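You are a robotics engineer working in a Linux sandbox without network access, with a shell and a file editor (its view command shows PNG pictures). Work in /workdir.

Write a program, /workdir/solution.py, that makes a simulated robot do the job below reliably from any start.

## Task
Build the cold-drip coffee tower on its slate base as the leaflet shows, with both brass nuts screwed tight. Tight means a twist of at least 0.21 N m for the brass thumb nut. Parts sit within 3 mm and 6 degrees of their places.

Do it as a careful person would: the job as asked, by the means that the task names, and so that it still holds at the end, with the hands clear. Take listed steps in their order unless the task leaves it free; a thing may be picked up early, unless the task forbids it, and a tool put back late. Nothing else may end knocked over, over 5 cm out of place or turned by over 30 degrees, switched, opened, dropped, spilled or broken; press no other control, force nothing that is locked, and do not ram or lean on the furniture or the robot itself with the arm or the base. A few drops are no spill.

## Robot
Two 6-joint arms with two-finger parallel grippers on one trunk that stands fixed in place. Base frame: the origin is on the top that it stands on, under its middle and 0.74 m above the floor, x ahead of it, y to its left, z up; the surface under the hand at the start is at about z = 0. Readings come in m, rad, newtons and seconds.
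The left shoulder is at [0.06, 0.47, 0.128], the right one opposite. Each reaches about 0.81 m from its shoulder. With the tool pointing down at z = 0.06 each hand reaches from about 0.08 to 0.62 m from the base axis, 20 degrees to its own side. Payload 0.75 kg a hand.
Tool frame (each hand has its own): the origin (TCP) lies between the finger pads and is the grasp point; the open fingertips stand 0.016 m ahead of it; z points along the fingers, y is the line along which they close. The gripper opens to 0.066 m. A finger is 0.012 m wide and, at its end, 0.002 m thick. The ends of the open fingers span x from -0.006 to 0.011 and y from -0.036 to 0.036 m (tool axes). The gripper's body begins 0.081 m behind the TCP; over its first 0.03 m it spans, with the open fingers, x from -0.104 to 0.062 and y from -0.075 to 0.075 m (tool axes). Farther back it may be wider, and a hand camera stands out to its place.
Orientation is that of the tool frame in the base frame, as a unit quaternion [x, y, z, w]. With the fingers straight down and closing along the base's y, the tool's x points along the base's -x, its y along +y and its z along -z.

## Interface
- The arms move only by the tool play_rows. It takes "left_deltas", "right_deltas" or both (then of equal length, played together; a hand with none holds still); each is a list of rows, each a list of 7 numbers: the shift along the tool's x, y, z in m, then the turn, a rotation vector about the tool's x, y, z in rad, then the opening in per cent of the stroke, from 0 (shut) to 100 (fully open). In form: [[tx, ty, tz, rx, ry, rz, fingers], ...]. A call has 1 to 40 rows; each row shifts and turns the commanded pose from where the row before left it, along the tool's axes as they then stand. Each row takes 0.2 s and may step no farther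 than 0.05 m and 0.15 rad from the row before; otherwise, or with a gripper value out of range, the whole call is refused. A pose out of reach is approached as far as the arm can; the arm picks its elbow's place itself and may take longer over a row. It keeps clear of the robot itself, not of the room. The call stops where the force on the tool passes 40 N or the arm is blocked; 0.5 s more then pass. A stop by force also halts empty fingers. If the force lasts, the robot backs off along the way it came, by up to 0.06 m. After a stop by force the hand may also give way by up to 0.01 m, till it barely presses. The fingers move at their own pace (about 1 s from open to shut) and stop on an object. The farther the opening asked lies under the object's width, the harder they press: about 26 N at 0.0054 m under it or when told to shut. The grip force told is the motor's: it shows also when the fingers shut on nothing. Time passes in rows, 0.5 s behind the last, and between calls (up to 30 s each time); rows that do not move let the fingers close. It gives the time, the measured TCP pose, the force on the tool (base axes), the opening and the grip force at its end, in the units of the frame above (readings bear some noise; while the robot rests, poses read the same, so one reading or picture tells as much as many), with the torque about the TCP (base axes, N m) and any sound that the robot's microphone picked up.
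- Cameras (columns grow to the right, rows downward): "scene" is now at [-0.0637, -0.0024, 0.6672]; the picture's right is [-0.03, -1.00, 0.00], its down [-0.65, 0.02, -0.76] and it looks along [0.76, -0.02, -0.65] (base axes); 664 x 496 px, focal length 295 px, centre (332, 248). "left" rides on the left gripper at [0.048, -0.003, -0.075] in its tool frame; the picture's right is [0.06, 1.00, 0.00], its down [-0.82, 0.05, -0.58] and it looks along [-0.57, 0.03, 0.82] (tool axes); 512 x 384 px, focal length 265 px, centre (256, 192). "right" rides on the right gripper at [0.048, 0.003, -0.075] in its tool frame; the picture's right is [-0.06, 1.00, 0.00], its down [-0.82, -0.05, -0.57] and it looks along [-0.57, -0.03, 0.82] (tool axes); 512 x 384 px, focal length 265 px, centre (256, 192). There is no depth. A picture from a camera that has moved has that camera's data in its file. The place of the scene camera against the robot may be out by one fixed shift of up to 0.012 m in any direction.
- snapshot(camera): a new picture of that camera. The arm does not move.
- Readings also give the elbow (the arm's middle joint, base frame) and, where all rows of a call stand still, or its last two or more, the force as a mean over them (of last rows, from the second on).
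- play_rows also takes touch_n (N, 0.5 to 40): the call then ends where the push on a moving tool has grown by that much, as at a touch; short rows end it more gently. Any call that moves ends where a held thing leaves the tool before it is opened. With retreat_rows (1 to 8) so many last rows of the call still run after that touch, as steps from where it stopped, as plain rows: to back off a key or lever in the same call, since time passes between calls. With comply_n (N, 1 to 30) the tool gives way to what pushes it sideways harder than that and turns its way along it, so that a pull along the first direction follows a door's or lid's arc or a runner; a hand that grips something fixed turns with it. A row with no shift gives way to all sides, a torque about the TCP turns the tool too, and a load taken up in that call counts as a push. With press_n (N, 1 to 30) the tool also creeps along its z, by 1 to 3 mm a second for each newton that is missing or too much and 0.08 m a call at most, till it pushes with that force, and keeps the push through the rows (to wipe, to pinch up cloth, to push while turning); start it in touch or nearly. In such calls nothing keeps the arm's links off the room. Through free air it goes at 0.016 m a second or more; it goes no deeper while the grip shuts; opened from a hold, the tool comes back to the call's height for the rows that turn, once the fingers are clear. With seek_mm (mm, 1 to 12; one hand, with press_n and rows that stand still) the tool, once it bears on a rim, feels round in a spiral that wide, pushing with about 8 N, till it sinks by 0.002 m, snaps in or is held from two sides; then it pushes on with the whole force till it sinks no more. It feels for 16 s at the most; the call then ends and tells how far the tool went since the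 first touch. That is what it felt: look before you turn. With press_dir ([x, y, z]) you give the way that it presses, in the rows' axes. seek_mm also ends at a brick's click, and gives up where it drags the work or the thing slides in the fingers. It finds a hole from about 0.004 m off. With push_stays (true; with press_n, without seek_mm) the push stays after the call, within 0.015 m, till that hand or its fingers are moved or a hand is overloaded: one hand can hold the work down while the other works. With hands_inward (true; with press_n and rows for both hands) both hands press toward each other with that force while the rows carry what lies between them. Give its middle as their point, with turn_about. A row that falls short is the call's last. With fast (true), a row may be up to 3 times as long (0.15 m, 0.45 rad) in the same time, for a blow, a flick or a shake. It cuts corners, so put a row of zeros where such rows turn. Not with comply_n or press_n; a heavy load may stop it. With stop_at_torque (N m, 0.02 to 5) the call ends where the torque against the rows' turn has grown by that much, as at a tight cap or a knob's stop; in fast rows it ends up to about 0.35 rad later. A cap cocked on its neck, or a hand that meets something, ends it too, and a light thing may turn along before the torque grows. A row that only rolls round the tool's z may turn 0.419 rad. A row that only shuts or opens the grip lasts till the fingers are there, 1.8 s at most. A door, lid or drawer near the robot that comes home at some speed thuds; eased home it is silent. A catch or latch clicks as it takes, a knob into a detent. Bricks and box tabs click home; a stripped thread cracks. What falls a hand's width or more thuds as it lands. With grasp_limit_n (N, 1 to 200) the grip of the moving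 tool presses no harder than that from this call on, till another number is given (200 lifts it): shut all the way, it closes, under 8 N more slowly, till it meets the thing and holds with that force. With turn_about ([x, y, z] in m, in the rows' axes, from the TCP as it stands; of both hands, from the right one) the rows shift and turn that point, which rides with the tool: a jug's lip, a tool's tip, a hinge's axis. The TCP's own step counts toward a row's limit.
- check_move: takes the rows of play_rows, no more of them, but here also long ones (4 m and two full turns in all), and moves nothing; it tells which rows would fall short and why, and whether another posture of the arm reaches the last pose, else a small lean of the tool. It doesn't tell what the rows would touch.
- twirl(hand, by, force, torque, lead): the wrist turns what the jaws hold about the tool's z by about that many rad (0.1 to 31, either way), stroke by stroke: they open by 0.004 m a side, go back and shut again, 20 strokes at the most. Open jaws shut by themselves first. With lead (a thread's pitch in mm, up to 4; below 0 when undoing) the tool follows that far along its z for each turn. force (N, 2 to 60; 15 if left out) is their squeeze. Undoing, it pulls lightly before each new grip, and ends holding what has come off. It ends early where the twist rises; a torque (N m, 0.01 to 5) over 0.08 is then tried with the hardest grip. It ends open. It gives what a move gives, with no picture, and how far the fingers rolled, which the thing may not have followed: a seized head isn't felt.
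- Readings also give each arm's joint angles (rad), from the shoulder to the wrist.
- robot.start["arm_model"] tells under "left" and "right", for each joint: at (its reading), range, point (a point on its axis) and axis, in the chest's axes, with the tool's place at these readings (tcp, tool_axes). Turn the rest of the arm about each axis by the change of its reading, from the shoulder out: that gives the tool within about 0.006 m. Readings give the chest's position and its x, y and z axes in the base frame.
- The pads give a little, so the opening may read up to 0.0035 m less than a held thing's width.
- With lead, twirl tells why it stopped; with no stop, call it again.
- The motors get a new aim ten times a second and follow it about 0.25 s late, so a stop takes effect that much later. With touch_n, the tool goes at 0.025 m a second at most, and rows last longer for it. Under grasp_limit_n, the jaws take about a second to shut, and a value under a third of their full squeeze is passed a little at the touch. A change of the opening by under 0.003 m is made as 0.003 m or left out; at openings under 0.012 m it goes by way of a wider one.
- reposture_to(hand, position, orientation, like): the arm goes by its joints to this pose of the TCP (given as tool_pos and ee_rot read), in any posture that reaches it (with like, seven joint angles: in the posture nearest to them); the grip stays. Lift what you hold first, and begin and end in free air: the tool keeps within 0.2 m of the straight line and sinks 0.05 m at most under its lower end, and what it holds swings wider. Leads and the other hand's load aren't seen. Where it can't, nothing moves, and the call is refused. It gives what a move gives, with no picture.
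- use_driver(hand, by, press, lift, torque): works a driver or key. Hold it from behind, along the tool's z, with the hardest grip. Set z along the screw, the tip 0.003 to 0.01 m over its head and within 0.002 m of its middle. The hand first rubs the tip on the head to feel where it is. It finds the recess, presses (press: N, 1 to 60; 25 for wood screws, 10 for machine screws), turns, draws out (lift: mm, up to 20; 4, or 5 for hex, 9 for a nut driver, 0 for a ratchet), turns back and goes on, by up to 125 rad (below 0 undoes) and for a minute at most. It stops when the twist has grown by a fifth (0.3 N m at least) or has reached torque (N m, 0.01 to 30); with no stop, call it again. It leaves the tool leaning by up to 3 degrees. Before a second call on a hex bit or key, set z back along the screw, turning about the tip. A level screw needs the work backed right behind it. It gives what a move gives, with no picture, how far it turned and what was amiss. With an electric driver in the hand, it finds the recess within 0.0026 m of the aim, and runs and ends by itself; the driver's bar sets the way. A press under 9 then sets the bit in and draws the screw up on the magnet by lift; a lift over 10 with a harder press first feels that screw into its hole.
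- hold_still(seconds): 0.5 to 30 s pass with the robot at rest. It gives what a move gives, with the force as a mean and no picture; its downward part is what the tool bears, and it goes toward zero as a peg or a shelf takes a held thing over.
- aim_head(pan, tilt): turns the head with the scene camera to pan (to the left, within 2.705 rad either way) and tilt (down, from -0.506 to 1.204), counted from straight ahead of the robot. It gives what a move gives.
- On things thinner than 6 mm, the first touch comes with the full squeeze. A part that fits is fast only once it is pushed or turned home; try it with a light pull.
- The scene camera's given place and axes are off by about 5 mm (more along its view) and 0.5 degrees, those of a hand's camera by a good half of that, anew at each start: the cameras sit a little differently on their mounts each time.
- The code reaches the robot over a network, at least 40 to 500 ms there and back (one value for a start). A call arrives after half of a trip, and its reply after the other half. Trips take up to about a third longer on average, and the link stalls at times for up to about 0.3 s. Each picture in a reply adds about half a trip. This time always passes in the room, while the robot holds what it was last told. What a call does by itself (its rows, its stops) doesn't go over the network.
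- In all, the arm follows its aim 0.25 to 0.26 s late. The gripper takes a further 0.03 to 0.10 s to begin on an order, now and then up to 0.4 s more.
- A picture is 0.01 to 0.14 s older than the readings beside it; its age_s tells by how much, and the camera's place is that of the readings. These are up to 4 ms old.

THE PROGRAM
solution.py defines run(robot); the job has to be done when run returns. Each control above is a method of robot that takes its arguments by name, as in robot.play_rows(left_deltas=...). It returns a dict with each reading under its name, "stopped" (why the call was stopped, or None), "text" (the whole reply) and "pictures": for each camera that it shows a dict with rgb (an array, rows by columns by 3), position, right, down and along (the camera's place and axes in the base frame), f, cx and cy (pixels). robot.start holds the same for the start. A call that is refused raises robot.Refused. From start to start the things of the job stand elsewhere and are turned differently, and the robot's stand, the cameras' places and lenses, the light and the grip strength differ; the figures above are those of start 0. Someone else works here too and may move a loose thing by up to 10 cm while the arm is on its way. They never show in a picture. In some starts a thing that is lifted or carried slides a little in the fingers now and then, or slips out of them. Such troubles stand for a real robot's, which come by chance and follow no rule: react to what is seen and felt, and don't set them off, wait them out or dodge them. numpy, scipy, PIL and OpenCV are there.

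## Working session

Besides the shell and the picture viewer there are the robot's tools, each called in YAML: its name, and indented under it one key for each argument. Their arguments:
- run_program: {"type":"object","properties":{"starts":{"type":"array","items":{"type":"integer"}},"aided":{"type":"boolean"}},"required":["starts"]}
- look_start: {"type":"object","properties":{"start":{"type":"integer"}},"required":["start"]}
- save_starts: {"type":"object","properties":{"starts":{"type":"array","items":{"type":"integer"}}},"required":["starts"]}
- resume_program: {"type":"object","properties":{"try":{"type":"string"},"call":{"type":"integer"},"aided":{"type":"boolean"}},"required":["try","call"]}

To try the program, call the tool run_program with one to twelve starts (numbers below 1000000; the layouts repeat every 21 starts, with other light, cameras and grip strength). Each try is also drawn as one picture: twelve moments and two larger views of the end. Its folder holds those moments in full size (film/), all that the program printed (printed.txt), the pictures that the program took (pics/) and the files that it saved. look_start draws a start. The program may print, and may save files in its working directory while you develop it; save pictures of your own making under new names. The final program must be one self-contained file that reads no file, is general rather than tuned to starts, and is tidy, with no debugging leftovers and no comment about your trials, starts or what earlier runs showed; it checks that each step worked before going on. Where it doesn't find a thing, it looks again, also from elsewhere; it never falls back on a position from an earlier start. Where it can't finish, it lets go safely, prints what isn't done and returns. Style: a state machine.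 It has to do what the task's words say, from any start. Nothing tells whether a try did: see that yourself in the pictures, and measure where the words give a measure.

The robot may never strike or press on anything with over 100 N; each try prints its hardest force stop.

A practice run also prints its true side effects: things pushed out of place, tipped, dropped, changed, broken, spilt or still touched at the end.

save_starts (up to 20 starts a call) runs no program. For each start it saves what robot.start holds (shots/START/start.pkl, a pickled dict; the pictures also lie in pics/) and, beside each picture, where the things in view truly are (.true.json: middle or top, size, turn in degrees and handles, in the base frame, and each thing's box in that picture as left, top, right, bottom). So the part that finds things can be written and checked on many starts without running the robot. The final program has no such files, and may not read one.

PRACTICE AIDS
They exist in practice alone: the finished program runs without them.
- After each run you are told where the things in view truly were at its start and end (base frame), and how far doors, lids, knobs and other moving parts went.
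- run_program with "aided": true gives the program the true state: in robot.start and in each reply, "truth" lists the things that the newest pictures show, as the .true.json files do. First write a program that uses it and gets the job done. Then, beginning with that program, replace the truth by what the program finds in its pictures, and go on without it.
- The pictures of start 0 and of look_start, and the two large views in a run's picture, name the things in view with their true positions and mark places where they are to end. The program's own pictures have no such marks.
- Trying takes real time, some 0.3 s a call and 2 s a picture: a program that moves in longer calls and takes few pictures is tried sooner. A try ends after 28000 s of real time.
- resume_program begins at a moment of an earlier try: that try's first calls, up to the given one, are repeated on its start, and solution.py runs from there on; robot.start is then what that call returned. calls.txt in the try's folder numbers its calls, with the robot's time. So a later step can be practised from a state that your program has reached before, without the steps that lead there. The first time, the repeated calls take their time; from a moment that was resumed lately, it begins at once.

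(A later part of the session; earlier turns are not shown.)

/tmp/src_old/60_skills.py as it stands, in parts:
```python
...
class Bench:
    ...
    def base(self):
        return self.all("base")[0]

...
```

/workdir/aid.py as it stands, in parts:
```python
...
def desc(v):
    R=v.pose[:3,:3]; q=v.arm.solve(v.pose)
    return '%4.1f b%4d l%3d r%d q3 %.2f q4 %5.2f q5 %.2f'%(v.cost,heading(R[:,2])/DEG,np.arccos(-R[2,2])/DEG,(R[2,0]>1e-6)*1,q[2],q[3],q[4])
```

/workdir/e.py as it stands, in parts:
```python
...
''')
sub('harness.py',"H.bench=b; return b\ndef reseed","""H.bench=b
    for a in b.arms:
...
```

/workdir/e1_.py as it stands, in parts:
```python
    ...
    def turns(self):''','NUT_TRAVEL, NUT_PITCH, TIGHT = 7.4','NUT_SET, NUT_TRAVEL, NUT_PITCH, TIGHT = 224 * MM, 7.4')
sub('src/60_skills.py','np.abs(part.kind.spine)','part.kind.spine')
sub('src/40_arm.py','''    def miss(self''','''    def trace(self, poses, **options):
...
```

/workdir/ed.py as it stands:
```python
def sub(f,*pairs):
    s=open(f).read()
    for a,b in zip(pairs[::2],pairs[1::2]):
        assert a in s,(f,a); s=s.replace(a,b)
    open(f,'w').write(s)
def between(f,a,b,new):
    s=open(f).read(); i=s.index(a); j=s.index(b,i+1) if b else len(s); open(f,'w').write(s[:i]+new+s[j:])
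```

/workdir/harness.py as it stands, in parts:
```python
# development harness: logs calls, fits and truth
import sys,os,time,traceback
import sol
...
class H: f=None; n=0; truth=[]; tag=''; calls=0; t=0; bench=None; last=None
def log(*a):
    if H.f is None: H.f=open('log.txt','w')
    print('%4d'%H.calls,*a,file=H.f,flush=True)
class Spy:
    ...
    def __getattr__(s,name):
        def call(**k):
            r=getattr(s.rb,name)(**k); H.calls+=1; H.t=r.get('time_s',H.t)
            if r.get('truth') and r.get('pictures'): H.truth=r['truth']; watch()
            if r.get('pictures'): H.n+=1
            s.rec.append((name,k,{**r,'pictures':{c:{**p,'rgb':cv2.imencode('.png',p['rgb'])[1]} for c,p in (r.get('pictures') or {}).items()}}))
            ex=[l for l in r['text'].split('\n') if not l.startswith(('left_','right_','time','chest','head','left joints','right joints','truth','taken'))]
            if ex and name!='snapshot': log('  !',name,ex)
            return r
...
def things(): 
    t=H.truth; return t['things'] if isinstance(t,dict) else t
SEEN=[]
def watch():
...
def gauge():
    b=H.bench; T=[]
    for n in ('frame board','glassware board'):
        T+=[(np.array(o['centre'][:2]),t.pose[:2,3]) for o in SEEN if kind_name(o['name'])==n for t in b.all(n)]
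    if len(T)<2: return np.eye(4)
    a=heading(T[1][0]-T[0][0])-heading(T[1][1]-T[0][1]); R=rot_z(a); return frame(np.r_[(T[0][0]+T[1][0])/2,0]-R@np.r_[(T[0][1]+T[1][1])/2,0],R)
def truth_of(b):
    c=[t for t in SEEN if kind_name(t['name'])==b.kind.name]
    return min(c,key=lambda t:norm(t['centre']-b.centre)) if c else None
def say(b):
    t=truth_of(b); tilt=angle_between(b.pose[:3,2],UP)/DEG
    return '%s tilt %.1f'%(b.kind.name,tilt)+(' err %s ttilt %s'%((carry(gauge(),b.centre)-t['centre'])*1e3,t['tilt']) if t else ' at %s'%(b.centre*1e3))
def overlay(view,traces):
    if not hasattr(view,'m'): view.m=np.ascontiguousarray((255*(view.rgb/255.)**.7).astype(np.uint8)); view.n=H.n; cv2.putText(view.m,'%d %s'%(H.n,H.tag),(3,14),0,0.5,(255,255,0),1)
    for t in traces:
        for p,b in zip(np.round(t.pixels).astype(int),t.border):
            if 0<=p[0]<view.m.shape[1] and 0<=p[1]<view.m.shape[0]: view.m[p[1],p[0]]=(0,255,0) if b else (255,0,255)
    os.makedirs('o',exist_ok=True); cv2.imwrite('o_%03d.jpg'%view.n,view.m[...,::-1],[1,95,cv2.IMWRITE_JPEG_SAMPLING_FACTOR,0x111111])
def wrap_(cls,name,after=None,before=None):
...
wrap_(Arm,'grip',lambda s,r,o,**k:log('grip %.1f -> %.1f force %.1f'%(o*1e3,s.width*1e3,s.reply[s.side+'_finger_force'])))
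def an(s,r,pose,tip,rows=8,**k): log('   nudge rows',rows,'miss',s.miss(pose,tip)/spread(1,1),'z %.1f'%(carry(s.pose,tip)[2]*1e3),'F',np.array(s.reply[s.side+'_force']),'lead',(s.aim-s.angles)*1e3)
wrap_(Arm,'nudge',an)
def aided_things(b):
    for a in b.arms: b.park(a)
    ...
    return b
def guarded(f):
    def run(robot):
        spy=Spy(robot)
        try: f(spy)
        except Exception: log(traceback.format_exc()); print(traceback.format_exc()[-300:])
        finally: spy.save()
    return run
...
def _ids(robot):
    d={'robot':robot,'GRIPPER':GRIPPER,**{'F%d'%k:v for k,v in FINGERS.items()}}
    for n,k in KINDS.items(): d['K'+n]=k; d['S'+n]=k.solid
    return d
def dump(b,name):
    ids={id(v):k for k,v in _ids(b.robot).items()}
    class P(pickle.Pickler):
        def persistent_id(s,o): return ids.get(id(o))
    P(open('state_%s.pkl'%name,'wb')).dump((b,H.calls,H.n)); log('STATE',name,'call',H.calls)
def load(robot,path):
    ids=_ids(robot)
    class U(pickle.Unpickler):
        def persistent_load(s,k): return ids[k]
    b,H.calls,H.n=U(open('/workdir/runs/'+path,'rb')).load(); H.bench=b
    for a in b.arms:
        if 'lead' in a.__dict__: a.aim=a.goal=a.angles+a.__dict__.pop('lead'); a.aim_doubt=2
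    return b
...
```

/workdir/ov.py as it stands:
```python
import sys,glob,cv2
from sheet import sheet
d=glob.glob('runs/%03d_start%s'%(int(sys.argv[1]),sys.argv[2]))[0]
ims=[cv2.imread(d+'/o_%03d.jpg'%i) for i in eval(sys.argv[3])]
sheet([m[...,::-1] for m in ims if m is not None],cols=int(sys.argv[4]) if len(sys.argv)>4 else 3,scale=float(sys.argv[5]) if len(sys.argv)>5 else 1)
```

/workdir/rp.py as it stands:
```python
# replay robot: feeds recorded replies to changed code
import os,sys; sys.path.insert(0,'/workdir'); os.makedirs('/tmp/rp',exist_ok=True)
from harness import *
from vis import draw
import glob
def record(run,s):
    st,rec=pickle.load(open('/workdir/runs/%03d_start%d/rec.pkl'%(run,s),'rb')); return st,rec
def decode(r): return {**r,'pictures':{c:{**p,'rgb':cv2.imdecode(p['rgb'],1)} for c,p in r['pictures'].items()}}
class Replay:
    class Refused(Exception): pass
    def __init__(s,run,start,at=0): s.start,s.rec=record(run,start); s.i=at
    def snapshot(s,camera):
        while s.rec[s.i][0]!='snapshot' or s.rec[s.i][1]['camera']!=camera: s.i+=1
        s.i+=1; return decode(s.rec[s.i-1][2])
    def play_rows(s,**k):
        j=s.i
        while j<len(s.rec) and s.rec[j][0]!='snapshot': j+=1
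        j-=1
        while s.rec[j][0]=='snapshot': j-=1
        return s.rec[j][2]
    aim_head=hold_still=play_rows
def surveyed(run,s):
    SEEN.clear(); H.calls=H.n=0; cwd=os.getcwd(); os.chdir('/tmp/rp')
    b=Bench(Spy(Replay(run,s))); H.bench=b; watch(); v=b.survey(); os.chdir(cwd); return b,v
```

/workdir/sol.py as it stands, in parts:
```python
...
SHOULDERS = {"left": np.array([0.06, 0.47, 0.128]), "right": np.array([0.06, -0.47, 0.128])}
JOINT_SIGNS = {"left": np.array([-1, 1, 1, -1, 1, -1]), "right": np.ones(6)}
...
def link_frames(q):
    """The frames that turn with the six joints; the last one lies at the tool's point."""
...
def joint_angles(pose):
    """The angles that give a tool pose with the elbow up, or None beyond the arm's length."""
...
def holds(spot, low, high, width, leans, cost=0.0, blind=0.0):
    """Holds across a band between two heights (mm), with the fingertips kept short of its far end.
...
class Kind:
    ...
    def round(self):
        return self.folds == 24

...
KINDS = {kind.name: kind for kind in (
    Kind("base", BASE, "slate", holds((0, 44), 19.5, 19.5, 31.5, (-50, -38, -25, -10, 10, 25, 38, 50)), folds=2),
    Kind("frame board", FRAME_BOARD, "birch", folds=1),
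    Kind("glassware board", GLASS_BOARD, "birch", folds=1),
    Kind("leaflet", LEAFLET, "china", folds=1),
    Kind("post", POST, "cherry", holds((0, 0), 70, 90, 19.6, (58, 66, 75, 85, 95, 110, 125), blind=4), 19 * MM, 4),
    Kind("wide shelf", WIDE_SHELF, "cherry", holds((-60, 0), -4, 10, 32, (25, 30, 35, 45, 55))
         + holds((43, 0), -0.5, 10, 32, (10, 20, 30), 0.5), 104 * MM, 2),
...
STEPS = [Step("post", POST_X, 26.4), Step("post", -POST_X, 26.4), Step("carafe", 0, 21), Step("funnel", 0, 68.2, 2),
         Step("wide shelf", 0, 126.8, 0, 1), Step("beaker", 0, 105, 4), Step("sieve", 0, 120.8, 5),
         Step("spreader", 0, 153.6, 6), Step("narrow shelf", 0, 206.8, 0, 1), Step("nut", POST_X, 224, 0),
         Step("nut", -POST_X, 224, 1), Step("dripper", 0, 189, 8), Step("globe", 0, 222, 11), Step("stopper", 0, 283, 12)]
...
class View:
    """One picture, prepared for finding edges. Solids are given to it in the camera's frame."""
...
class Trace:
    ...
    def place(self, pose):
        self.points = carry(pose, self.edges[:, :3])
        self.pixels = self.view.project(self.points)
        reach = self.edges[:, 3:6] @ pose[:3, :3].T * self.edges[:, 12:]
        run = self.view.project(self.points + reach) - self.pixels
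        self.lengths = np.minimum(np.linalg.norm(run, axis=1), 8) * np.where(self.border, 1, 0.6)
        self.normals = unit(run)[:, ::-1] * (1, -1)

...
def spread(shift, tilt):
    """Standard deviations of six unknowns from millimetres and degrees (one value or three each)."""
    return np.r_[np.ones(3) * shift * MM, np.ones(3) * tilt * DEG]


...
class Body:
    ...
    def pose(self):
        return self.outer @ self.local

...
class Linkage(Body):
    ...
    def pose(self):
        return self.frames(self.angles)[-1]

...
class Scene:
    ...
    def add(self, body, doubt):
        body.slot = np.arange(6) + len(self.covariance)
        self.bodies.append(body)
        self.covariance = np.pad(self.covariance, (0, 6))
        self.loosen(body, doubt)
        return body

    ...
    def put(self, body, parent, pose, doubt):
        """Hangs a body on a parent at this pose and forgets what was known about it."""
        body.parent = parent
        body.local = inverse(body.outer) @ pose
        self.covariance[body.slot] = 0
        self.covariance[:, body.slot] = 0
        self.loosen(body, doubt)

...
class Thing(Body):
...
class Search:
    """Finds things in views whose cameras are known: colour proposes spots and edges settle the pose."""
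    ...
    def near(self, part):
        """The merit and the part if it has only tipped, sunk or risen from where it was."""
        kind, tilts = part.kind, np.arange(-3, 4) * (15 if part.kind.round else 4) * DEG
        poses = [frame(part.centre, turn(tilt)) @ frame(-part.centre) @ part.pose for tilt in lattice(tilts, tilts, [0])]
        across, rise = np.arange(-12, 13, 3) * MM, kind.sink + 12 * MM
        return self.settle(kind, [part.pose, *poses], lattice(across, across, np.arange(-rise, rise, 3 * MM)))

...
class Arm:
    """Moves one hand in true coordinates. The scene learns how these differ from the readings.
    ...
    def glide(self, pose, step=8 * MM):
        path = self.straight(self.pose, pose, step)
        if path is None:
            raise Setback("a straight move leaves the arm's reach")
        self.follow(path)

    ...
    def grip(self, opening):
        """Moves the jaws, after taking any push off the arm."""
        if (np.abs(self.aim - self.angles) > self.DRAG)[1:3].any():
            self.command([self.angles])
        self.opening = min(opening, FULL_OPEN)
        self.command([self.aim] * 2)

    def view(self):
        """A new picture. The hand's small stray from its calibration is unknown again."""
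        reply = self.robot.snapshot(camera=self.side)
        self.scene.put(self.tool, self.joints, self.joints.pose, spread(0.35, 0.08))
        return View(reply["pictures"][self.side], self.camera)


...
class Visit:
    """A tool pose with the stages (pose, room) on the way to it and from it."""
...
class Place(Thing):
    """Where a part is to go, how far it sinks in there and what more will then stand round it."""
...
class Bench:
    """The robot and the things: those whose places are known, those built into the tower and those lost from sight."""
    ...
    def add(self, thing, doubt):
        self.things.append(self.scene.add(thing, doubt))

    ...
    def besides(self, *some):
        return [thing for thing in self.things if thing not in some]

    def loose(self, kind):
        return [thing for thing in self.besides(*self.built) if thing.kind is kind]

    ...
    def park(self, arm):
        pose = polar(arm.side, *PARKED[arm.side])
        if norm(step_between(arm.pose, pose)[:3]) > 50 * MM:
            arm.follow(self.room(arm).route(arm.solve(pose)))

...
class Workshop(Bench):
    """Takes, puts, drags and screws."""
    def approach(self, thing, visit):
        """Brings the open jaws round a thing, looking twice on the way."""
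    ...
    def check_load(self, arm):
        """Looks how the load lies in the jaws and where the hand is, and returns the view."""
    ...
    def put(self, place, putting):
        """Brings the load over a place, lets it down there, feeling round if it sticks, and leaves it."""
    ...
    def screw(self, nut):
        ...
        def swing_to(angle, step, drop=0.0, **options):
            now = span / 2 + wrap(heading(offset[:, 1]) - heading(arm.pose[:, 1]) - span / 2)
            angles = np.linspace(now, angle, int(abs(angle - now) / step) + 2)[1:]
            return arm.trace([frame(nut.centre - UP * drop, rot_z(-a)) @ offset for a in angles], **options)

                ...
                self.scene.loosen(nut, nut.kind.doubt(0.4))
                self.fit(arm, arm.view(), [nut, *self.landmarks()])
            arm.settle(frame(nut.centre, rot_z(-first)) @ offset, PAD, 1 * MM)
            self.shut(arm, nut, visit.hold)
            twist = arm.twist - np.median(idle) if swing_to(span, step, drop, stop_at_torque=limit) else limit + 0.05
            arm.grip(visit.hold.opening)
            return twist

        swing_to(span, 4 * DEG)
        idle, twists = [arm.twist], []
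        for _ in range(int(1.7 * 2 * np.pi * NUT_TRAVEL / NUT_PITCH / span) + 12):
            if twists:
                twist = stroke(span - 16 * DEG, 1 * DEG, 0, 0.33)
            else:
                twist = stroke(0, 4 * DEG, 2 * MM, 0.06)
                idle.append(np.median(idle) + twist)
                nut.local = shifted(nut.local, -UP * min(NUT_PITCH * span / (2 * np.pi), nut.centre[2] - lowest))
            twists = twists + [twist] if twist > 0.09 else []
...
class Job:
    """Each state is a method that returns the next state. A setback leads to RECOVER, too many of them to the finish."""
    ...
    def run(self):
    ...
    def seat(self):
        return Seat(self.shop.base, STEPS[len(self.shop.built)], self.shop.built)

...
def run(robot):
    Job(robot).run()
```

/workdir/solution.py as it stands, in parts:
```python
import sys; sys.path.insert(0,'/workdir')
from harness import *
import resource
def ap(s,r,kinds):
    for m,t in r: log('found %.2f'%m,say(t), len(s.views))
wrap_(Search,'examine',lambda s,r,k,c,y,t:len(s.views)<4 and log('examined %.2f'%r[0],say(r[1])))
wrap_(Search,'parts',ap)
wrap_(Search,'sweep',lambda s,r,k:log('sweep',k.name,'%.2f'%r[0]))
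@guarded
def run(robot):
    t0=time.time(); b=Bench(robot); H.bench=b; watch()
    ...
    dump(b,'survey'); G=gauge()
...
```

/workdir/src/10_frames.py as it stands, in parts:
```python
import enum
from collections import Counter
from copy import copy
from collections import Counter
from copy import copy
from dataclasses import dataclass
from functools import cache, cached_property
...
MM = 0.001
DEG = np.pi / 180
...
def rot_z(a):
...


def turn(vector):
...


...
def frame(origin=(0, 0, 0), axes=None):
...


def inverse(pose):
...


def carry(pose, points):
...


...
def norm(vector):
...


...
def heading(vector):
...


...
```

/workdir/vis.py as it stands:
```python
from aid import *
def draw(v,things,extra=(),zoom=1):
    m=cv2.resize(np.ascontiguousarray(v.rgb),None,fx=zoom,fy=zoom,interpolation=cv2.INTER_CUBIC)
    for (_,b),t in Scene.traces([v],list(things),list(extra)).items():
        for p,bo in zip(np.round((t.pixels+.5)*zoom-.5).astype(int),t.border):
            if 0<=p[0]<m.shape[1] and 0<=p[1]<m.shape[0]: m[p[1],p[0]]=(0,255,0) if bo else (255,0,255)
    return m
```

```bash
cd /workdir && python3 - <<'EOF'
from ed import *
sub('src/10_frames.py','from collections import Counter\nfrom copy import copy\nfrom collections import Counter\nfrom copy import copy\n','from collections import Counter\nfrom copy import copy\n')
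sub('src/60_skills.py','''        swing_to(span, 4 * DEG)
        idle,''','''        self.approach(nut, visit)
        swing_to(span, 4 * DEG)
        idle,''')
EOF
head -12 src/10_frames.py; python3 build.py
cat > mock.py <<'EOF'
# logic dry run with mocked perception: python3 mock.py "[layouts]" [verbose]
import sys,time,traceback
import sol
from aid import *
np.set_printoptions(precision=2,suppress=True,linewidth=200)
V=len(sys.argv)>2
class Dry:
    class Refused(Exception): pass
    def __init__(s,st):
        s.start=st; s.r={k:v for k,v in st.items() if k!='pictures'}; s.r['text']=''; s.rows=s.calls=0; s.turned=0
        s.q={h:np.delete(s.r[h+'_joint angles'],2)*JOINT_SIGNS[h] for h in SHOULDERS}
    def play_rows(s,**k):
        s.calls+=1
        for i,h in enumerate(SHOULDERS):
            arm=s.job.shop.arms[i]
            for row in k.get(h+'_deltas',[]):
                assert norm(row[:3])<=.05 and norm(row[3:6])<=.15 and 0<=row[6]<=100; s.rows+=1
                s.q[h]=joint_angles(link_frames(s.q[h])[-1]@frame(row[:3],turn(row[3:6]))); s.r[h+'_gripper_width']=max(row[6]*.00066,getattr(arm,'w',0)*(row[6]==0))
                if 'stop_at_torque' in k: s.turned+=norm(row[3:6])
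            s.r[h+'_wrist_torque']=[0,0,.17+.28*(s.turned>37 and 'stop_at_torque' in k)]
            s.r[h+'_joint angles']=np.insert(s.q[h]*JOINT_SIGNS[h],2,0); s.r[h+'_tool_pos']=link_frames(s.q[h])[-1][:3,3]+SHOULDERS[h]
        return {**s.r,'pictures':{},'stopped':None}
class T: support=.8; length=500
def out(*a): print(*a,end='\n' if V else ' ',flush=True)
def mock(s):
    def survey(b):
        b.things=[b.scene.add(Thing(KINDS[n],p),spread(1,1)) for n,p in pickle.load(open(f'worlds/{s}.pkl','rb'))]; b.base=b.things[1]
        for a in b.arms: b.park(a)
    Bench.survey=survey
    if 'site' not in sys.argv: sol.best_sites=lambda arms,base,o:[pickle.load(open('worlds/site%d.pkl'%s,'rb')),base.pose]
Bench.spot=Bench.audit=lambda *a:None
Bench.fit=lambda b,arm,view,bodies,**k:{x:T for x in bodies}
Arm.view=lambda a:None
Workshop.slip=lambda *a:np.eye(4)
def shut(arm,thing,hold): arm.w=hold.width-.0008; arm.grip(0)
Workshop.shut=staticmethod(shut)
def lower(arm,goal,height,sink): arm.glide(goal,3*MM); return 0
Workshop.lower=staticmethod(lower)
def wrap_(cls,name,after=None,before=None):
    f=getattr(cls,name)
    def g(s,*a,**k):
        if before: before(s,*a,**k)
        r=f(s,*a,**k)
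        if after: after(s,r,*a,**k)
        return r
    setattr(cls,name,g)
def bt(j):
    w=j.way; out('%s%s:%s%.1f'%(w.part.kind.name[:3],'' if isinstance(w.place,Seat) else '>REST',w.taking.arm.side[0],w.cost),*([desc(w.taking),w.place.centre] if V else []))
wrap_(Job,'take',before=bt)
if V: wrap_(Workshop,'put',before=lambda s,p,v:out('     put',desc(v)))
wrap_(Workshop,'screw',before=lambda s,n:setattr(s.robot,'turned',0))
_bs=sol.best_stroke
def bs(*a):
    r=_bs(*a)
    if a[0][0].robot.job.sites==[]: out('(%s%d)'%(r[1] and r[1].arm.side[0],r[0]/DEG))
    return r
sol.best_stroke=bs
sol.print=lambda m:'in place.' in m or out('<'+m[:70]+'>')
if __name__=='__main__':
  for s in eval(sys.argv[1]):
    mock(s); rb=Dry(pickle.load(open(f'shots/{s}/start.pkl','rb'))); rb.job=j=Job(rb); t=time.time(); out(s)
    try: j.run()
    except Exception: traceback.print_exc()
    print('base',j.shop.base.pose[:2,3],round(j.shop.base.yaw/DEG),'sim %ds cpu %ds'%(rb.rows*.2+rb.calls*.8,time.time()-t),flush=True)
EOF
export OMP_NUM_THREADS=1; timeout 500 python3 mock.py "[0,9]" v
```

```text
import enum
from collections import Counter
from copy import copy
from dataclasses import dataclass
from functools import cache, cached_property
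from itertools import islice, product, takewhile

import cv2
import numpy as np
from scipy.spatial import ConvexHull
from scipy.spatial.distance import cdist
from scipy.spatial.transform import Rotation
0
pos:r5.8  3.1 b   6 l 14 r0 q3 1.90 q4 -0.01 q5 0.70 [0.49 0.02 0.12]
     put  1.6 b 110 l 75 r1 q3 0.75 q4  1.35 q5 1.32
pos:r4.8  3.2 b   1 l 14 r0 q3 1.87 q4 -0.10 q5 0.72 [ 0.36 -0.02  0.12]
     put  0.9 b 110 l 74 r1 q3 1.65 q4  1.50 q5 1.22
car:l4.7  0.8 b-104 l 41 r1 q3 1.72 q4 -0.86 q5 1.05 [0.42 0.   0.05]
     put  2.2 b -69 l 41 r1 q3 1.54 q4 -0.57 q5 0.50
fun:l6.4  1.7 b  12 l 57 r0 q3 1.69 q4  1.35 q5 0.91 [0.42 0.   0.08]
     put  3.2 b -69 l 56 r0 q3 1.71 q4 -1.47 q5 0.36
wid:r3.1  2.1 b   4 l 35 r0 q3 2.30 q4 -1.03 q5 0.34 [0.42 0.   0.13]
     put  1.2 b  21 l 36 r0 q3 1.45 q4 -0.53 q5 0.90
bea:l5.3  2.5 b-161 l 43 r1 q3 1.28 q4 -0.46 q5 1.78 [0.42 0.   0.13]
     put  0.2 b -91 l 42 r1 q3 1.69 q4 -0.74 q5 1.30
bea:l3.1  1.0 b -75 l 50 r1 q3 1.87 q4 -0.97 q5 1.18 [0.42 0.   0.13]
     put  1.0 b -68 l 50 r1 q3 1.57 q4 -0.68 q5 0.48
sie:l3.5  1.6 b -83 l 44 r1 q3 1.76 q4 -0.97 q5 0.96 [0.42 0.   0.14]
     put  1.1 b -68 l 42 r1 q3 1.40 q4 -0.40 q5 0.69
spr:l2.9  1.7 b -14 l 32 r1 q3 1.05 q4  0.27 q5 0.76 [0.42 0.   0.17]
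     put  1.3 b -39 l 32 r1 q3 1.21 q4  0.18 q5 0.94
nar:r3.3  2.0 b   4 l 35 r0 q3 2.11 q4 -0.95 q5 0.49 [0.42 0.   0.21]
     put  0.9 b  20 l 35 r0 q3 1.24 q4 -0.45 q5 1.13
nut:l2.3  1.5 b -99 l 34 r1 q3 1.08 q4 -0.61 q5 1.32 [0.49 0.02 0.23]
     put  0.7 b -68 l 42 r1 q3 1.01 q4 -0.39 q5 1.03
(l96)
nut:l2.2  1.4 b  25 l 34 r1 q3 1.32 q4  0.68 q5 0.93 [ 0.36 -0.02  0.23]
     put  0.7 b -39 l 33 r1 q3 1.08 q4  0.24 q5 1.14
(r138)
dri:l2.5  0.9 b -90 l 40 r1 q3 1.71 q4 -0.79 q5 1.16 [0.42 0.   0.21]
     put  1.8 b -69 l 41 r1 q3 1.24 q4 -0.34 q5 0.89
glo:l1.7  0.8 b-101 l 43 r1 q3 2.05 q4 -0.75 q5 1.25 [0.42 0.   0.26]
     put  0.5 b -69 l 41 r1 q3 1.12 q4 -0.32 q5 0.99
sto:l2.4  1.6 b -61 l 47 r1 q3 1.68 q4 -1.09 q5 0.85 [0.42 0.   0.3 ]
     put  0.6 b -69 l 49 r1 q3 1.14 q4 -0.40 q5 0.92
<The tower is built.>
base [0.42 0.  ] 20 sim 2228s cpu 31s
9
pos:r4.6  2.9 b  -5 l 23 r0 q3 1.88 q4 -0.29 q5 0.58 [0.45 0.06 0.12]
     put  0.7 b  85 l 65 r1 q3 1.35 q4  1.45 q5 0.69
pos:r4.3  2.7 b  -6 l 23 r0 q3 1.94 q4 -0.21 q5 0.54 [ 0.44 -0.07  0.12]
     put  0.7 b  85 l 65 r1 q3 1.79 q4  1.55 q5 0.86
car:l4.5  0.7 b  39 l 41 r1 q3 1.57 q4  0.75 q5 1.30 [ 0.45 -0.    0.05]
     put  2.4 b  -4 l 41 r1 q3 1.18 q4  0.75 q5 0.97
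fun:l5.1  0.9 b  14 l 43 r1 q3 1.55 q4  0.95 q5 0.79 [ 0.45 -0.    0.08]
     put  4.2 b  -4 l 41 r1 q3 1.17 q4  0.73 q5 0.99
wid:r3.0  1.5 b  -5 l 34 r0 q3 2.12 q4 -0.92 q5 0.48 [ 0.45 -0.    0.13]
     put  1.5 b  86 l 36 r0 q3 1.32 q4  0.56 q5 1.00
bea:l4.0  2.0 b  61 l 52 r1 q3 1.83 q4  0.82 q5 1.42 [ 0.45 -0.    0.13]
     put  0.9 b  -5 l 50 r1 q3 1.19 q4  0.88 q5 1.02
sie:l2.6  0.9 b  53 l 45 r1 q3 1.68 q4  0.86 q5 1.22 [ 0.45 -0.    0.14]
     put  1.7 b  -4 l 49 r1 q3 1.15 q4  0.86 q5 1.04
spr:l3.3  2.4 b -13 l 31 r1 q3 0.85 q4  0.27 q5 0.86 [ 0.45 -0.    0.17]
     put  1.0 b -19 l 33 r1 q3 0.98 q4  0.37 q5 1.13
nar:r3.3  1.6 b  -4 l 44 r0 q3 1.98 q4 -1.24 q5 0.61 [ 0.45 -0.    0.21]
     put  0.9 b  85 l 44 r0 q3 1.30 q4  0.68 q5 1.03
nut:l3.5  2.7 b  20 l 37 r1 q3 1.36 q4  0.74 q5 0.82 [0.45 0.06 0.23]
     put  0.7 b -19 l 32 r1 q3 1.10 q4  0.32 q5 1.18
(l120)
nut:l10.4  6.6 b 111 l 37 r1 q3 1.47 q4  0.42 q5 1.56 [ 0.44 -0.07  0.23]
     put  3.2 b -35 l 41 r1 q3 0.66 q4  0.30 q5 1.15
(r126)
dri:l2.5  0.7 b -85 l 42 r1 q3 1.96 q4 -0.79 q5 1.18 [ 0.45 -0.    0.21]
     put  1.7 b -79 l 41 r1 q3 1.03 q4 -0.49 q5 1.06
glo:l1.8  0.9 b-103 l 50 r1 q3 2.04 q4 -0.80 q5 1.34 [ 0.45 -0.    0.26]
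     put  0.6 b -79 l 50 r1 q3 1.10 q4 -0.62 q5 0.97
sto:l2.9  1.9 b -71 l 49 r1 q3 1.81 q4 -1.03 q5 1.09 [ 0.45 -0.    0.3 ]
     put  0.7 b -64 l 49 r1 q3 1.05 q4 -0.33 q5 0.92
<The tower is built.>
base [ 0.45 -0.  ] 85 sim 2145s cpu 51s
```

```bash
cd /workdir && export OMP_NUM_THREADS=1
(timeout 560 python3 mock.py "range(1,10)" > /tmp/m1.txt 2>&1 &  timeout 560 python3 mock.py "range(10,20)" > /tmp/m2.txt 2>&1; wait); cat /tmp/m1.txt /tmp/m2.txt
```

```text
1 pos:r6.4 pos:r5.2 car:l4.6 fun:r8.1 wid:r4.5 bea:l4.9 sie:l3.5 spr:l2.7 nar:r3.5 nut:l2.3 (l90) nut:l3.1 (r132) dri:l2.7 glo:l1.8 sto:l2.7 <The tower is built.> base [ 0.45 -0.  ] 30 sim 2248s cpu 42s
2 pos:r4.8 pos:r4.8 car:l4.0 fun:l5.6 wid:r5.2 bea:l3.4 sie:l4.3 spr:l4.0 nar:r3.2 nut:l4.9 (r120) nut:l4.9 (r140) dri:l5.8 glo:l3.3 sto:l4.9 <The tower is built.> base [ 0.41 -0.1 ] 20 sim 2184s cpu 27s
3 pos:r12.2 pos:r7.2 car:l5.1 fun:l5.3 wid:r4.5 bea:l4.0 sie:l2.6 spr:l2.4 nar:r3.9 nut:l2.2 (l114) nut:l7.0 (r132) dri:l2.7 glo:l5.5 sto:l2.8 <The tower is built.> base [0.45 0.  ] 76 sim 2234s cpu 37s
4 pos:r5.6 pos:r4.2 car:l4.5 fun:l5.5 wid:r2.6 bea:l5.0 sie:l2.3 spr:l2.9 nar:r2.9 nut:l3.3 (l72) nut:l2.5 (r138) dri>REST:l6.9 dri:l2.7 glo:l1.8 sto:l3.1 <The tower is built.> base [ 0.45 -0.02] 20 sim 2419s cpu 57s
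5 pos:r5.5 pos:r4.4 car:l4.6 fun:l5.2 wid:r2.6 bea:l4.9 sie:l3.1 spr:l2.4 nar:r2.8 nut:l2.1 (l108) nut:l3.0 (l132) dri:l2.4 glo:l1.6 sto:l2.4 <The tower is built.> base [0.41 0.03] 20 sim 2259s cpu 29s
6 pos:r6.5 pos:r5.3 car:l4.2 fun:l6.2 wid:r2.4 bea:l4.9 bea:l3.8 sie:l3.4 spr:l2.6 nar:r3.3 nut:l2.7 (l90) nut:l3.0 (r138) dri:l2.5 glo:l1.8 sto:l3.1 <The tower is built.> base [0.43 0.  ] 20 sim 2400s cpu 37s
7 pos:r5.2 pos:r4.3 car:l4.2 fun:r7.0 wid:r2.8 bea:l4.7 sie:l3.1 spr:l2.7 nar:r2.9 nut:l3.5 (l78) nut>REST:l6.8 nut:l2.5 (r132) dri:l3.6 glo:l1.7 sto:l2.9 <The tower is built.> base [ 0.45 -0.  ] 20 sim 2262s cpu 49s
8 pos:r4.6 pos:r4.7 car:l4.1 fun:l5.5 wid:r3.0 bea:l3.9 sie:l3.1 spr:l2.5 nar:r3.1 nut:l2.2 (l102) nut:l2.1 (r140) dri:l2.7 glo:l1.5 sto:l2.6 <The tower is built.> base [0.41 0.  ] 20 sim 2177s cpu 31s
9 pos:r4.6 pos:r4.3 car:l4.5 fun:l5.1 wid:r3.0 bea:l4.0 sie:l2.6 spr:l3.3 nar:r3.3 nut:l3.5 (l120) nut:l10.4 (r126) dri:l2.5 glo:l1.8 sto:l2.9 <The tower is built.> base [ 0.45 -0.  ] 85 sim 2145s cpu 56s
10 pos:r5.8 pos:r5.8 car:l4.3 fun:l7.1 wid:r5.7 bea:l3.6 sie:l2.8 spr:l2.6 nar:r4.2 nut:l2.3 (l108) nut:l6.6 (r102) dri:l5.3 glo:l2.1 sto:l3.4 <The tower is built.> base [0.5 0. ] 76 sim 2229s cpu 28s
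11 pos:r5.9 pos:r4.7 car:l4.0 fun:l5.0 wid:r3.0 bea:l4.6 sie:l3.2 spr:l2.5 nar:r3.3 nut:l2.7 (l90) nut:l5.0 (r138) dri:l2.5 glo:l1.9 sto:l2.4 <The tower is built.> base [ 0.43 -0.  ] 20 sim 2242s cpu 32s
12 pos:r8.1 pos:r7.1 car:l4.3 fun:l5.5 wid:r3.0 bea:l3.6 sie:l2.2 spr:l7.2 nar:r3.3 nut:l3.3 (l108) nut:l3.1 (l126) dri>REST:l8.8 dri:l6.1 glo:l1.6 sto:l2.3 <The tower is built.> base [0.45 0.05] 20 sim 2251s cpu 56s
13 pos:r6.0 pos:r5.5 car:l4.5 fun:l5.3 wid:r3.2 bea:l3.6 sie:l2.7 spr:l2.4 nar:r3.7 nut:l2.4 (l108) nut>REST:l6.5 nut:l3.4 (r114) dri:l2.9 glo:l1.8 sto:l2.8 <The tower is built.> base [0.47 0.01] 76 sim 2270s cpu 54s
14 pos:r5.2 pos:r4.5 car:l4.1 fun:l5.6 wid:r3.0 bea:l5.3 bea:l3.3 sie:l3.1 spr:l2.6 nar:r3.3 nut:l2.1 (l90) nut:l2.6 (r140) dri:l7.3 glo:l1.7 sto:l2.6 <The tower is built.> base [ 0.43 -0.  ] 20 sim 2373s cpu 36s
15 pos:r6.1 pos:r6.1 car:l4.0 fun:l5.6 wid:r2.7 bea:l4.1 sie:l3.3 spr:l2.6 nar:r3.1 nut:l2.3 (l96) nut:l2.6 (r138) dri:l2.6 glo:l2.0 sto:l3.0 <The tower is built.> base [0.43 0.  ] 20 sim 2185s cpu 33s
16 pos:r5.4 pos:r4.9 car:l9.6 fun:l8.5 wid:r2.9 bea:l6.5 sie:l4.9 spr:l5.0 nar:r4.7 nut:l4.4 (l96) nut>REST:l8.3 nut:l5.5 (r138) dri>REST:l5.8 dri:l3.2 glo:l2.3 sto:l4.3 <The tower is built.> base [ 0.47 -0.04] 76 sim 2305s cpu 136s
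17 pos:r4.6 pos:r4.1 car:l6.2 fun:l5.3 wid:r3.0 bea:l4.0 sie:l4.0 spr:l2.6 nar:r3.2 nut:l1.7 (l126) nut>REST:l8.3 nut:l3.7 (r126) dri>REST:l7.1 dri:l2.6 <TAKE: no free way for the arm> dri:l3.9 <TAKE: no free way for the arm> dri:l5.1 <TAKE: no free way for the arm> dri:l6.2 glo:l1.7 sto:l2.8 <The tower is built.> base [0.45 0.  ] 85 sim 2288s cpu 78s
18 pos:r5.3 pos:r6.5 car:l4.8 fun:l4.8 wid:r3.2 bea:l3.5 sie:l2.8 spr:l4.2 nar:r3.2 nut:l2.0 (l96) nut>REST:l8.4 nut:l3.0 (r140) glo>REST:l2.7 dri:l4.4 glo:l1.8 sto:l4.3 <The tower is built.> base [ 0.45 -0.05] 76 sim 2359s cpu 49s
19 pos:r5.6 pos:r4.9 car:l4.7 fun:l5.6 wid:r5.0 bea:l5.7 sie:l3.3 spr:l2.7 nar:r3.6 nut:l2.4 (l84) nut:l2.5 (r140) dri:l2.5 glo:l1.7 sto:l2.9 <The tower is built.> base [ 0.43 -0.02] 20 sim 2329s cpu 33s
```

```bash
cd /workdir && ls runs/017_start9 | grep -v "^o_" ; ls runs/017_start9/pics | wc -l; ls runs/017_start9/pics | sed -n '1,12p;150,160p'; head -5 runs/017_start9/calls.txt; ls -la runs/017_start9/rec.pkl; cat runs/017_start9/printed.txt | head; cat sheet.py
```

```text
calls.txt
film
film.png
log.txt
o
pics
printed.txt
rec.pkl
solution.py
state_0.pkl
state_1.pkl
state_2.pkl
state_3.pkl
state_4.pkl
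state_5.pkl
state_6.pkl
state_7.pkl
state_8.pkl
state_9.pkl
state_nut.pkl
168
000_left.json
000_left.png
000_right.json
000_right.png
000_scene.json
000_scene.png
007_scene.json
007_scene.png
010_left.json
010_left.png
012_left.json
012_left.png
442_right.png
444_right.json
444_right.png
446_right.json
446_right.png
469_right.json
469_right.png
475_scene.json
475_scene.png
477_left.json
477_left.png
1 8.4 s play_rows
2 17.0 s play_rows
3 18.2 s play_rows
4 19.4 s aim_head
5 19.5 s snapshot
-rw-r--r-- 1 agent agent 31480296 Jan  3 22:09 runs/017_start9/rec.pkl
import sys,pickle,glob,numpy as np,cv2
def load(run,st='*'):
    return pickle.load(open(glob.glob(f'/workdir/runs/{int(run):03d}_start{st}/log.pkl')[0],'rb'))
def sheet(ims,out='v/a.png',cols=3,scale=1,tags=None):
    H=max(i.shape[0] for i in ims);W=max(i.shape[1] for i in ims);H=int(H*scale);W=int(W*scale)
    o=np.zeros((H*((len(ims)+cols-1)//cols),W*min(cols,len(ims)),3),np.uint8)
    for k,m in enumerate(ims):
        m=cv2.resize(m,(int(m.shape[1]*scale),int(m.shape[0]*scale)),interpolation=cv2.INTER_CUBIC if scale>=1 else cv2.INTER_AREA)
        if tags: cv2.putText(m,str(tags[k]),(3,14),0,0.5,(255,255,0),1)
        o[k//cols*H:k//cols*H+m.shape[0],k%cols*W:k%cols*W+m.shape[1]]=m
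    cv2.imwrite('/workdir/'+out,o[...,::-1])
if __name__=='__main__':
    L=load(sys.argv[1]); idx=eval(sys.argv[2]); cols=int(sys.argv[3]) if len(sys.argv)>3 else 3; sc=float(sys.argv[4]) if len(sys.argv)>4 else 1
    idx=[i for i in idx if i<len(L)]
    up=lambda e:np.ascontiguousarray(e['pic']['rgb'][::-1,::-1] if e['pic']['down'][2]>0 else e['pic']['rgb'])
    sheet([up(L[i]) for i in idx],sys.argv[5] if len(sys.argv)>5 else 'v/a.png',cols,sc,[f"{i} {L[i]['tag']}" for i in idx])
```

```bash
cd /workdir && export OMP_NUM_THREADS=1; python3 - <<'EOF'
from ed import *
sub('harness.py',"{**p,'rgb':cv2.imencode('.png',p['rgb'])[1]}","{**p,'rgb':None}",
"    os.makedirs('o',exist_ok=True); cv2.imwrite('o_%03d.jpg'","    os.makedirs('o',exist_ok=True); cv2.imwrite('o/%03d.jpg'",
"for t in b.all(n)]","for t in b.things if t.kind.name==n]",
"def an(s,r,pose,tip,rows=8,**k): log('   nudge rows',rows,'miss'","def an(s,r,pose,tip,free=True): log('   nudge' if free else '   LOWER','miss'")
between('harness.py','def aided_things','def guarded','')
between('harness.py','def dump(b',None,'''def dump(o,name):
    ids={id(v):k for k,v in _ids(o.robot).items()}
    class P(pickle.Pickler):
        def persistent_id(s,o): return ids.get(id(o))
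    os.makedirs('st',exist_ok=True); P(gzip.open('st/%s.pkl'%name,'wb',1)).dump((o,H.calls,H.n,SEEN))
def load(robot,path):
    ids=_ids(robot)
    class U(pickle.Unpickler):
        def persistent_load(s,k): return ids[k]
    o,H.calls,H.n,SEEN[:]=U(gzip.open(path,'rb')).load(); H.bench=getattr(o,'shop',o)
    return o
Visit.__getstate__=lambda s:{k:v for k,v in s.__dict__.items() if k!='stages'}
Place.__getstate__=lambda s:{**s.__dict__,'puttings':{}}
class Abort(Exception): pass
def hooks(limit=8,until=99):
    H.setbacks=0
    def pr(m):
        log('PRINT',m)
        if 'in place.' not in m: print('%d'%H.calls,m[:100]); H.setbacks+=1
        if H.setbacks>limit: raise Abort
    sol.print=pr
    wrap_(Arm,'view',lambda s,r:dump(H.bench,'v%d'%H.n))
    for st in State:
        if st.name not in('END','DECIDE'):
            def bf(j,n=st.name):
                k=len(j.shop.built); H.tag='%s %s'%(n,STEPS[k].kind.name if k<14 else ''); log('=====',H.tag,'pic',H.n,'t %d cpu %d'%(H.t,time.process_time())); dump(j,'j%d'%H.calls)
                if k>=until: raise Abort
                if n=='TAKE': log('WAY',say(j.way.part),j.way.taking.arm.side,'%.1f'%j.way.cost,desc(j.way.taking),type(j.way.place).__name__)
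                if n=='HAUL': log('SITE',j.sites[0][:2,3]*1e3,round(heading(j.sites[0][:,0])/DEG),'base',j.shop.base.pose[:2,3]*1e3,round(j.shop.base.yaw/DEG))
            wrap_(Job,st.name.lower(),before=bf)
    wrap_(Job,'accept',before=lambda j,p:log('ACCEPT',say(p),'miss',(p.centre-j.seat.centre)*1e3,'true miss',rel(p,STEPS[len(j.shop.built)])))
    wrap_(Workshop,'put',before=lambda s,p,v:log('PUTTING',desc(v)))
    wrap_(Search,'parts',lambda s,r,k,t:[log('found %.2f'%m,say(x),len(s.views)) for m,x in r])
    wrap_(Search,'examine',lambda s,r,k,c,y,t:len(s.views)<3 and log('examined %.2f'%r[0],say(r[1])))
    wrap_(Search,'near',lambda s,r,p:log('near %.2f'%r[0],say(r[1])))
    wrap_(Search,'sweep',lambda s,r,k:log('sweep',k.name,'%.2f'%r[0]))
    A=[]
    wrap_(Search,'judged',lambda s,r,t:len(s.views)==1 and A.append('%s %.2f'%(t.kind.name,r[0])))
    f=Bench.audit
    def audit(s,v):
        A.clear()
        try: f(s,v)
        finally: log('audit',H.n,*A)
    Bench.audit=audit
    wrap_(Bench,'lose',before=lambda s,t:log('LOSE',say(t)))
    wrap_(Arm,'trace',lambda s,r,p,**k:k and log('   stroke',len(p),r,'Tz %.2f w %.1f'%(s.twist,s.width*1e3),'F',np.array(s.reply[s.side+'_force']),'z %.1f'%(s.pose[2,3]*1e3)))
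def rel(p,step):
    t,b=truth_of(p),truth_of(H.bench.base)
    if not t or not b: return None
    y=b['yaw']*DEG; y+=np.pi*(np.cos(y-H.bench.base.yaw)<0)
    return (t['centre']-carry(frame(np.r_[b['centre'][:2],0],rot_z(y))@step.local,p.solid.centre))*1e3
''')
sub('harness.py','import sys,os,time,traceback','import sys,os,time,traceback,gzip','''        try: f(spy)
''','''        try: f(spy)
        except Abort: print('aborted')
''')
sub('ov.py',"'/o_%03d.jpg'","'/o/%03d.jpg'")
sub('rp.py',"def record(run,s):\n    st,rec=pickle.load(open('/workdir/runs/%03d_start%d/rec.pkl'%(run,s),'rb')); return st,rec",
'''def record(run,s):
    d='/workdir/runs/%03d_start%d/'%(run,s); st,rec=pickle.load(open(d+'rec.pkl','rb')); P=iter(sorted(glob.glob(d+'pics/*.png'),key=lambda f:int(os.path.basename(f).split('_')[0]))[3:])
    for _,_,r in rec:
        for c,p in r['pictures'].items():
            f=next(P); assert c in f
            if p['rgb'] is None: p['rgb']=f
    return st,rec
def at_view(run,s,n):
    "bench, arm, view as they were when picture n was taken"
    rb=Replay(run,s); b=load(rb,'/workdir/runs/%03d_start%d/st/v%d.pkl'%(run,s,n)); _,k,r=rb.rec[H.calls-1]; arm=[a for a in b.arms if a.side==k['camera']][0]; rb.i=H.calls
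    return b,arm,View(decode(r)['pictures'][arm.side],arm.camera)''',"cv2.imdecode(p['rgb'],1)","cv2.imread(p['rgb'])[...,::-1] if isinstance(p['rgb'],str) else cv2.imdecode(p['rgb'],1)")
EOF
cat > full.py <<'EOF'
import sys; sys.path.insert(0,'/workdir')
from harness import *
@guarded
def run(robot):
    hooks(6); j=Job(robot); H.bench=j.shop; watch(); j.run()
EOF
cat > t.py <<'EOF'
from rp import *
hooks()
b,V=surveyed(25,0); os.chdir('/tmp/rp')
for n,p in pickle.load(open('/workdir/worlds/0.pkl','rb'))[4:]: b.add(Thing(KINDS[n],inverse(gauge())@p),spread(1,1))
t=time.time(); print(Search(V[1:4],b.besides(b.things[8])).near(b.things[8])[0],b.things[8].kind.name,time.time()-t)
p=b.loose(KINDS['wide shelf'])[0]; t=time.time(); print(Search(V[7:10],b.besides(p)).near(p)[0],time.time()-t)
b.robot.rb.i-=1; arm=b.arms[1]; v=arm.view(); t=time.time(); b.audit(v); print(time.time()-t)
b.__class__=Workshop; arm.load=p=b.loose(KINDS['carafe'])[0]; b.scene.put(p,arm.grasp,arm.pose@inverse(p.kind.holds[5].local),spread(0,0)); b.robot.rb.i-=1; t=time.time(); b.check_load(arm); print(time.time()-t)
print(rel(p,STEPS[2]))
EOF
python3 t.py; tail -7 /tmp/rp/log.txt | cut -c1-200; ls -la /tmp/rp/st | tail -2; ls runs/025_start0/pics | tail -5
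```

```text
0.683374085994747 funnel 1.8467974662780762
0.6762172883135295 6.7017903327941895
0.5435466766357422
0.41890811920166016
[-59.  178.  -12.4]
  27 fit 12 sup 0.95 len 237 | 0.95 leaflet tilt 0.0 err [-1.2  1.5 -0.5] ttilt 0
  27 near 0.68 funnel tilt 3.1 err [-1.6  1.  -1.4] ttilt 0
  27 near 0.68 wide shelf tilt 0.4 err [ 0.1 -1.5 -0.6] ttilt 0
  28 audit 13 narrow shelf 0.71 wide shelf 0.62 post 0.66 post 0.64 spreader 0.42
  29 fit 14 sup 0.19 len 1041 | 0.19 carafe tilt 23.0 err [ -57.4 -441.2  256.9] ttilt 0 grasp [ 1.7 -0.  -0.1 -0.2  0.5 -0.1]
  29 fit 14 sup 0.24 len 685 | 0.24 carafe tilt 39.4 err [ -52.5 -438.   268. ] ttilt 0 grasp [ -6.2   0.2 -10.9  -0.2  63.    0. ]
  29 fit 14 sup 0.84 len 1586 | 0.77 base tilt 0.0 err [ 0.1 -0.  -0.7] ttilt 0
-rw-r--r-- 1 agent agent 13871 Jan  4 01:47 v8.pkl
-rw-r--r-- 1 agent agent 15645 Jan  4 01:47 v9.pkl
057_left.png
059_left.json
059_left.png
062_left.json
062_left.png
```

```bash
cd /workdir && cp full.py solution.py
```

```text
(no output)
```

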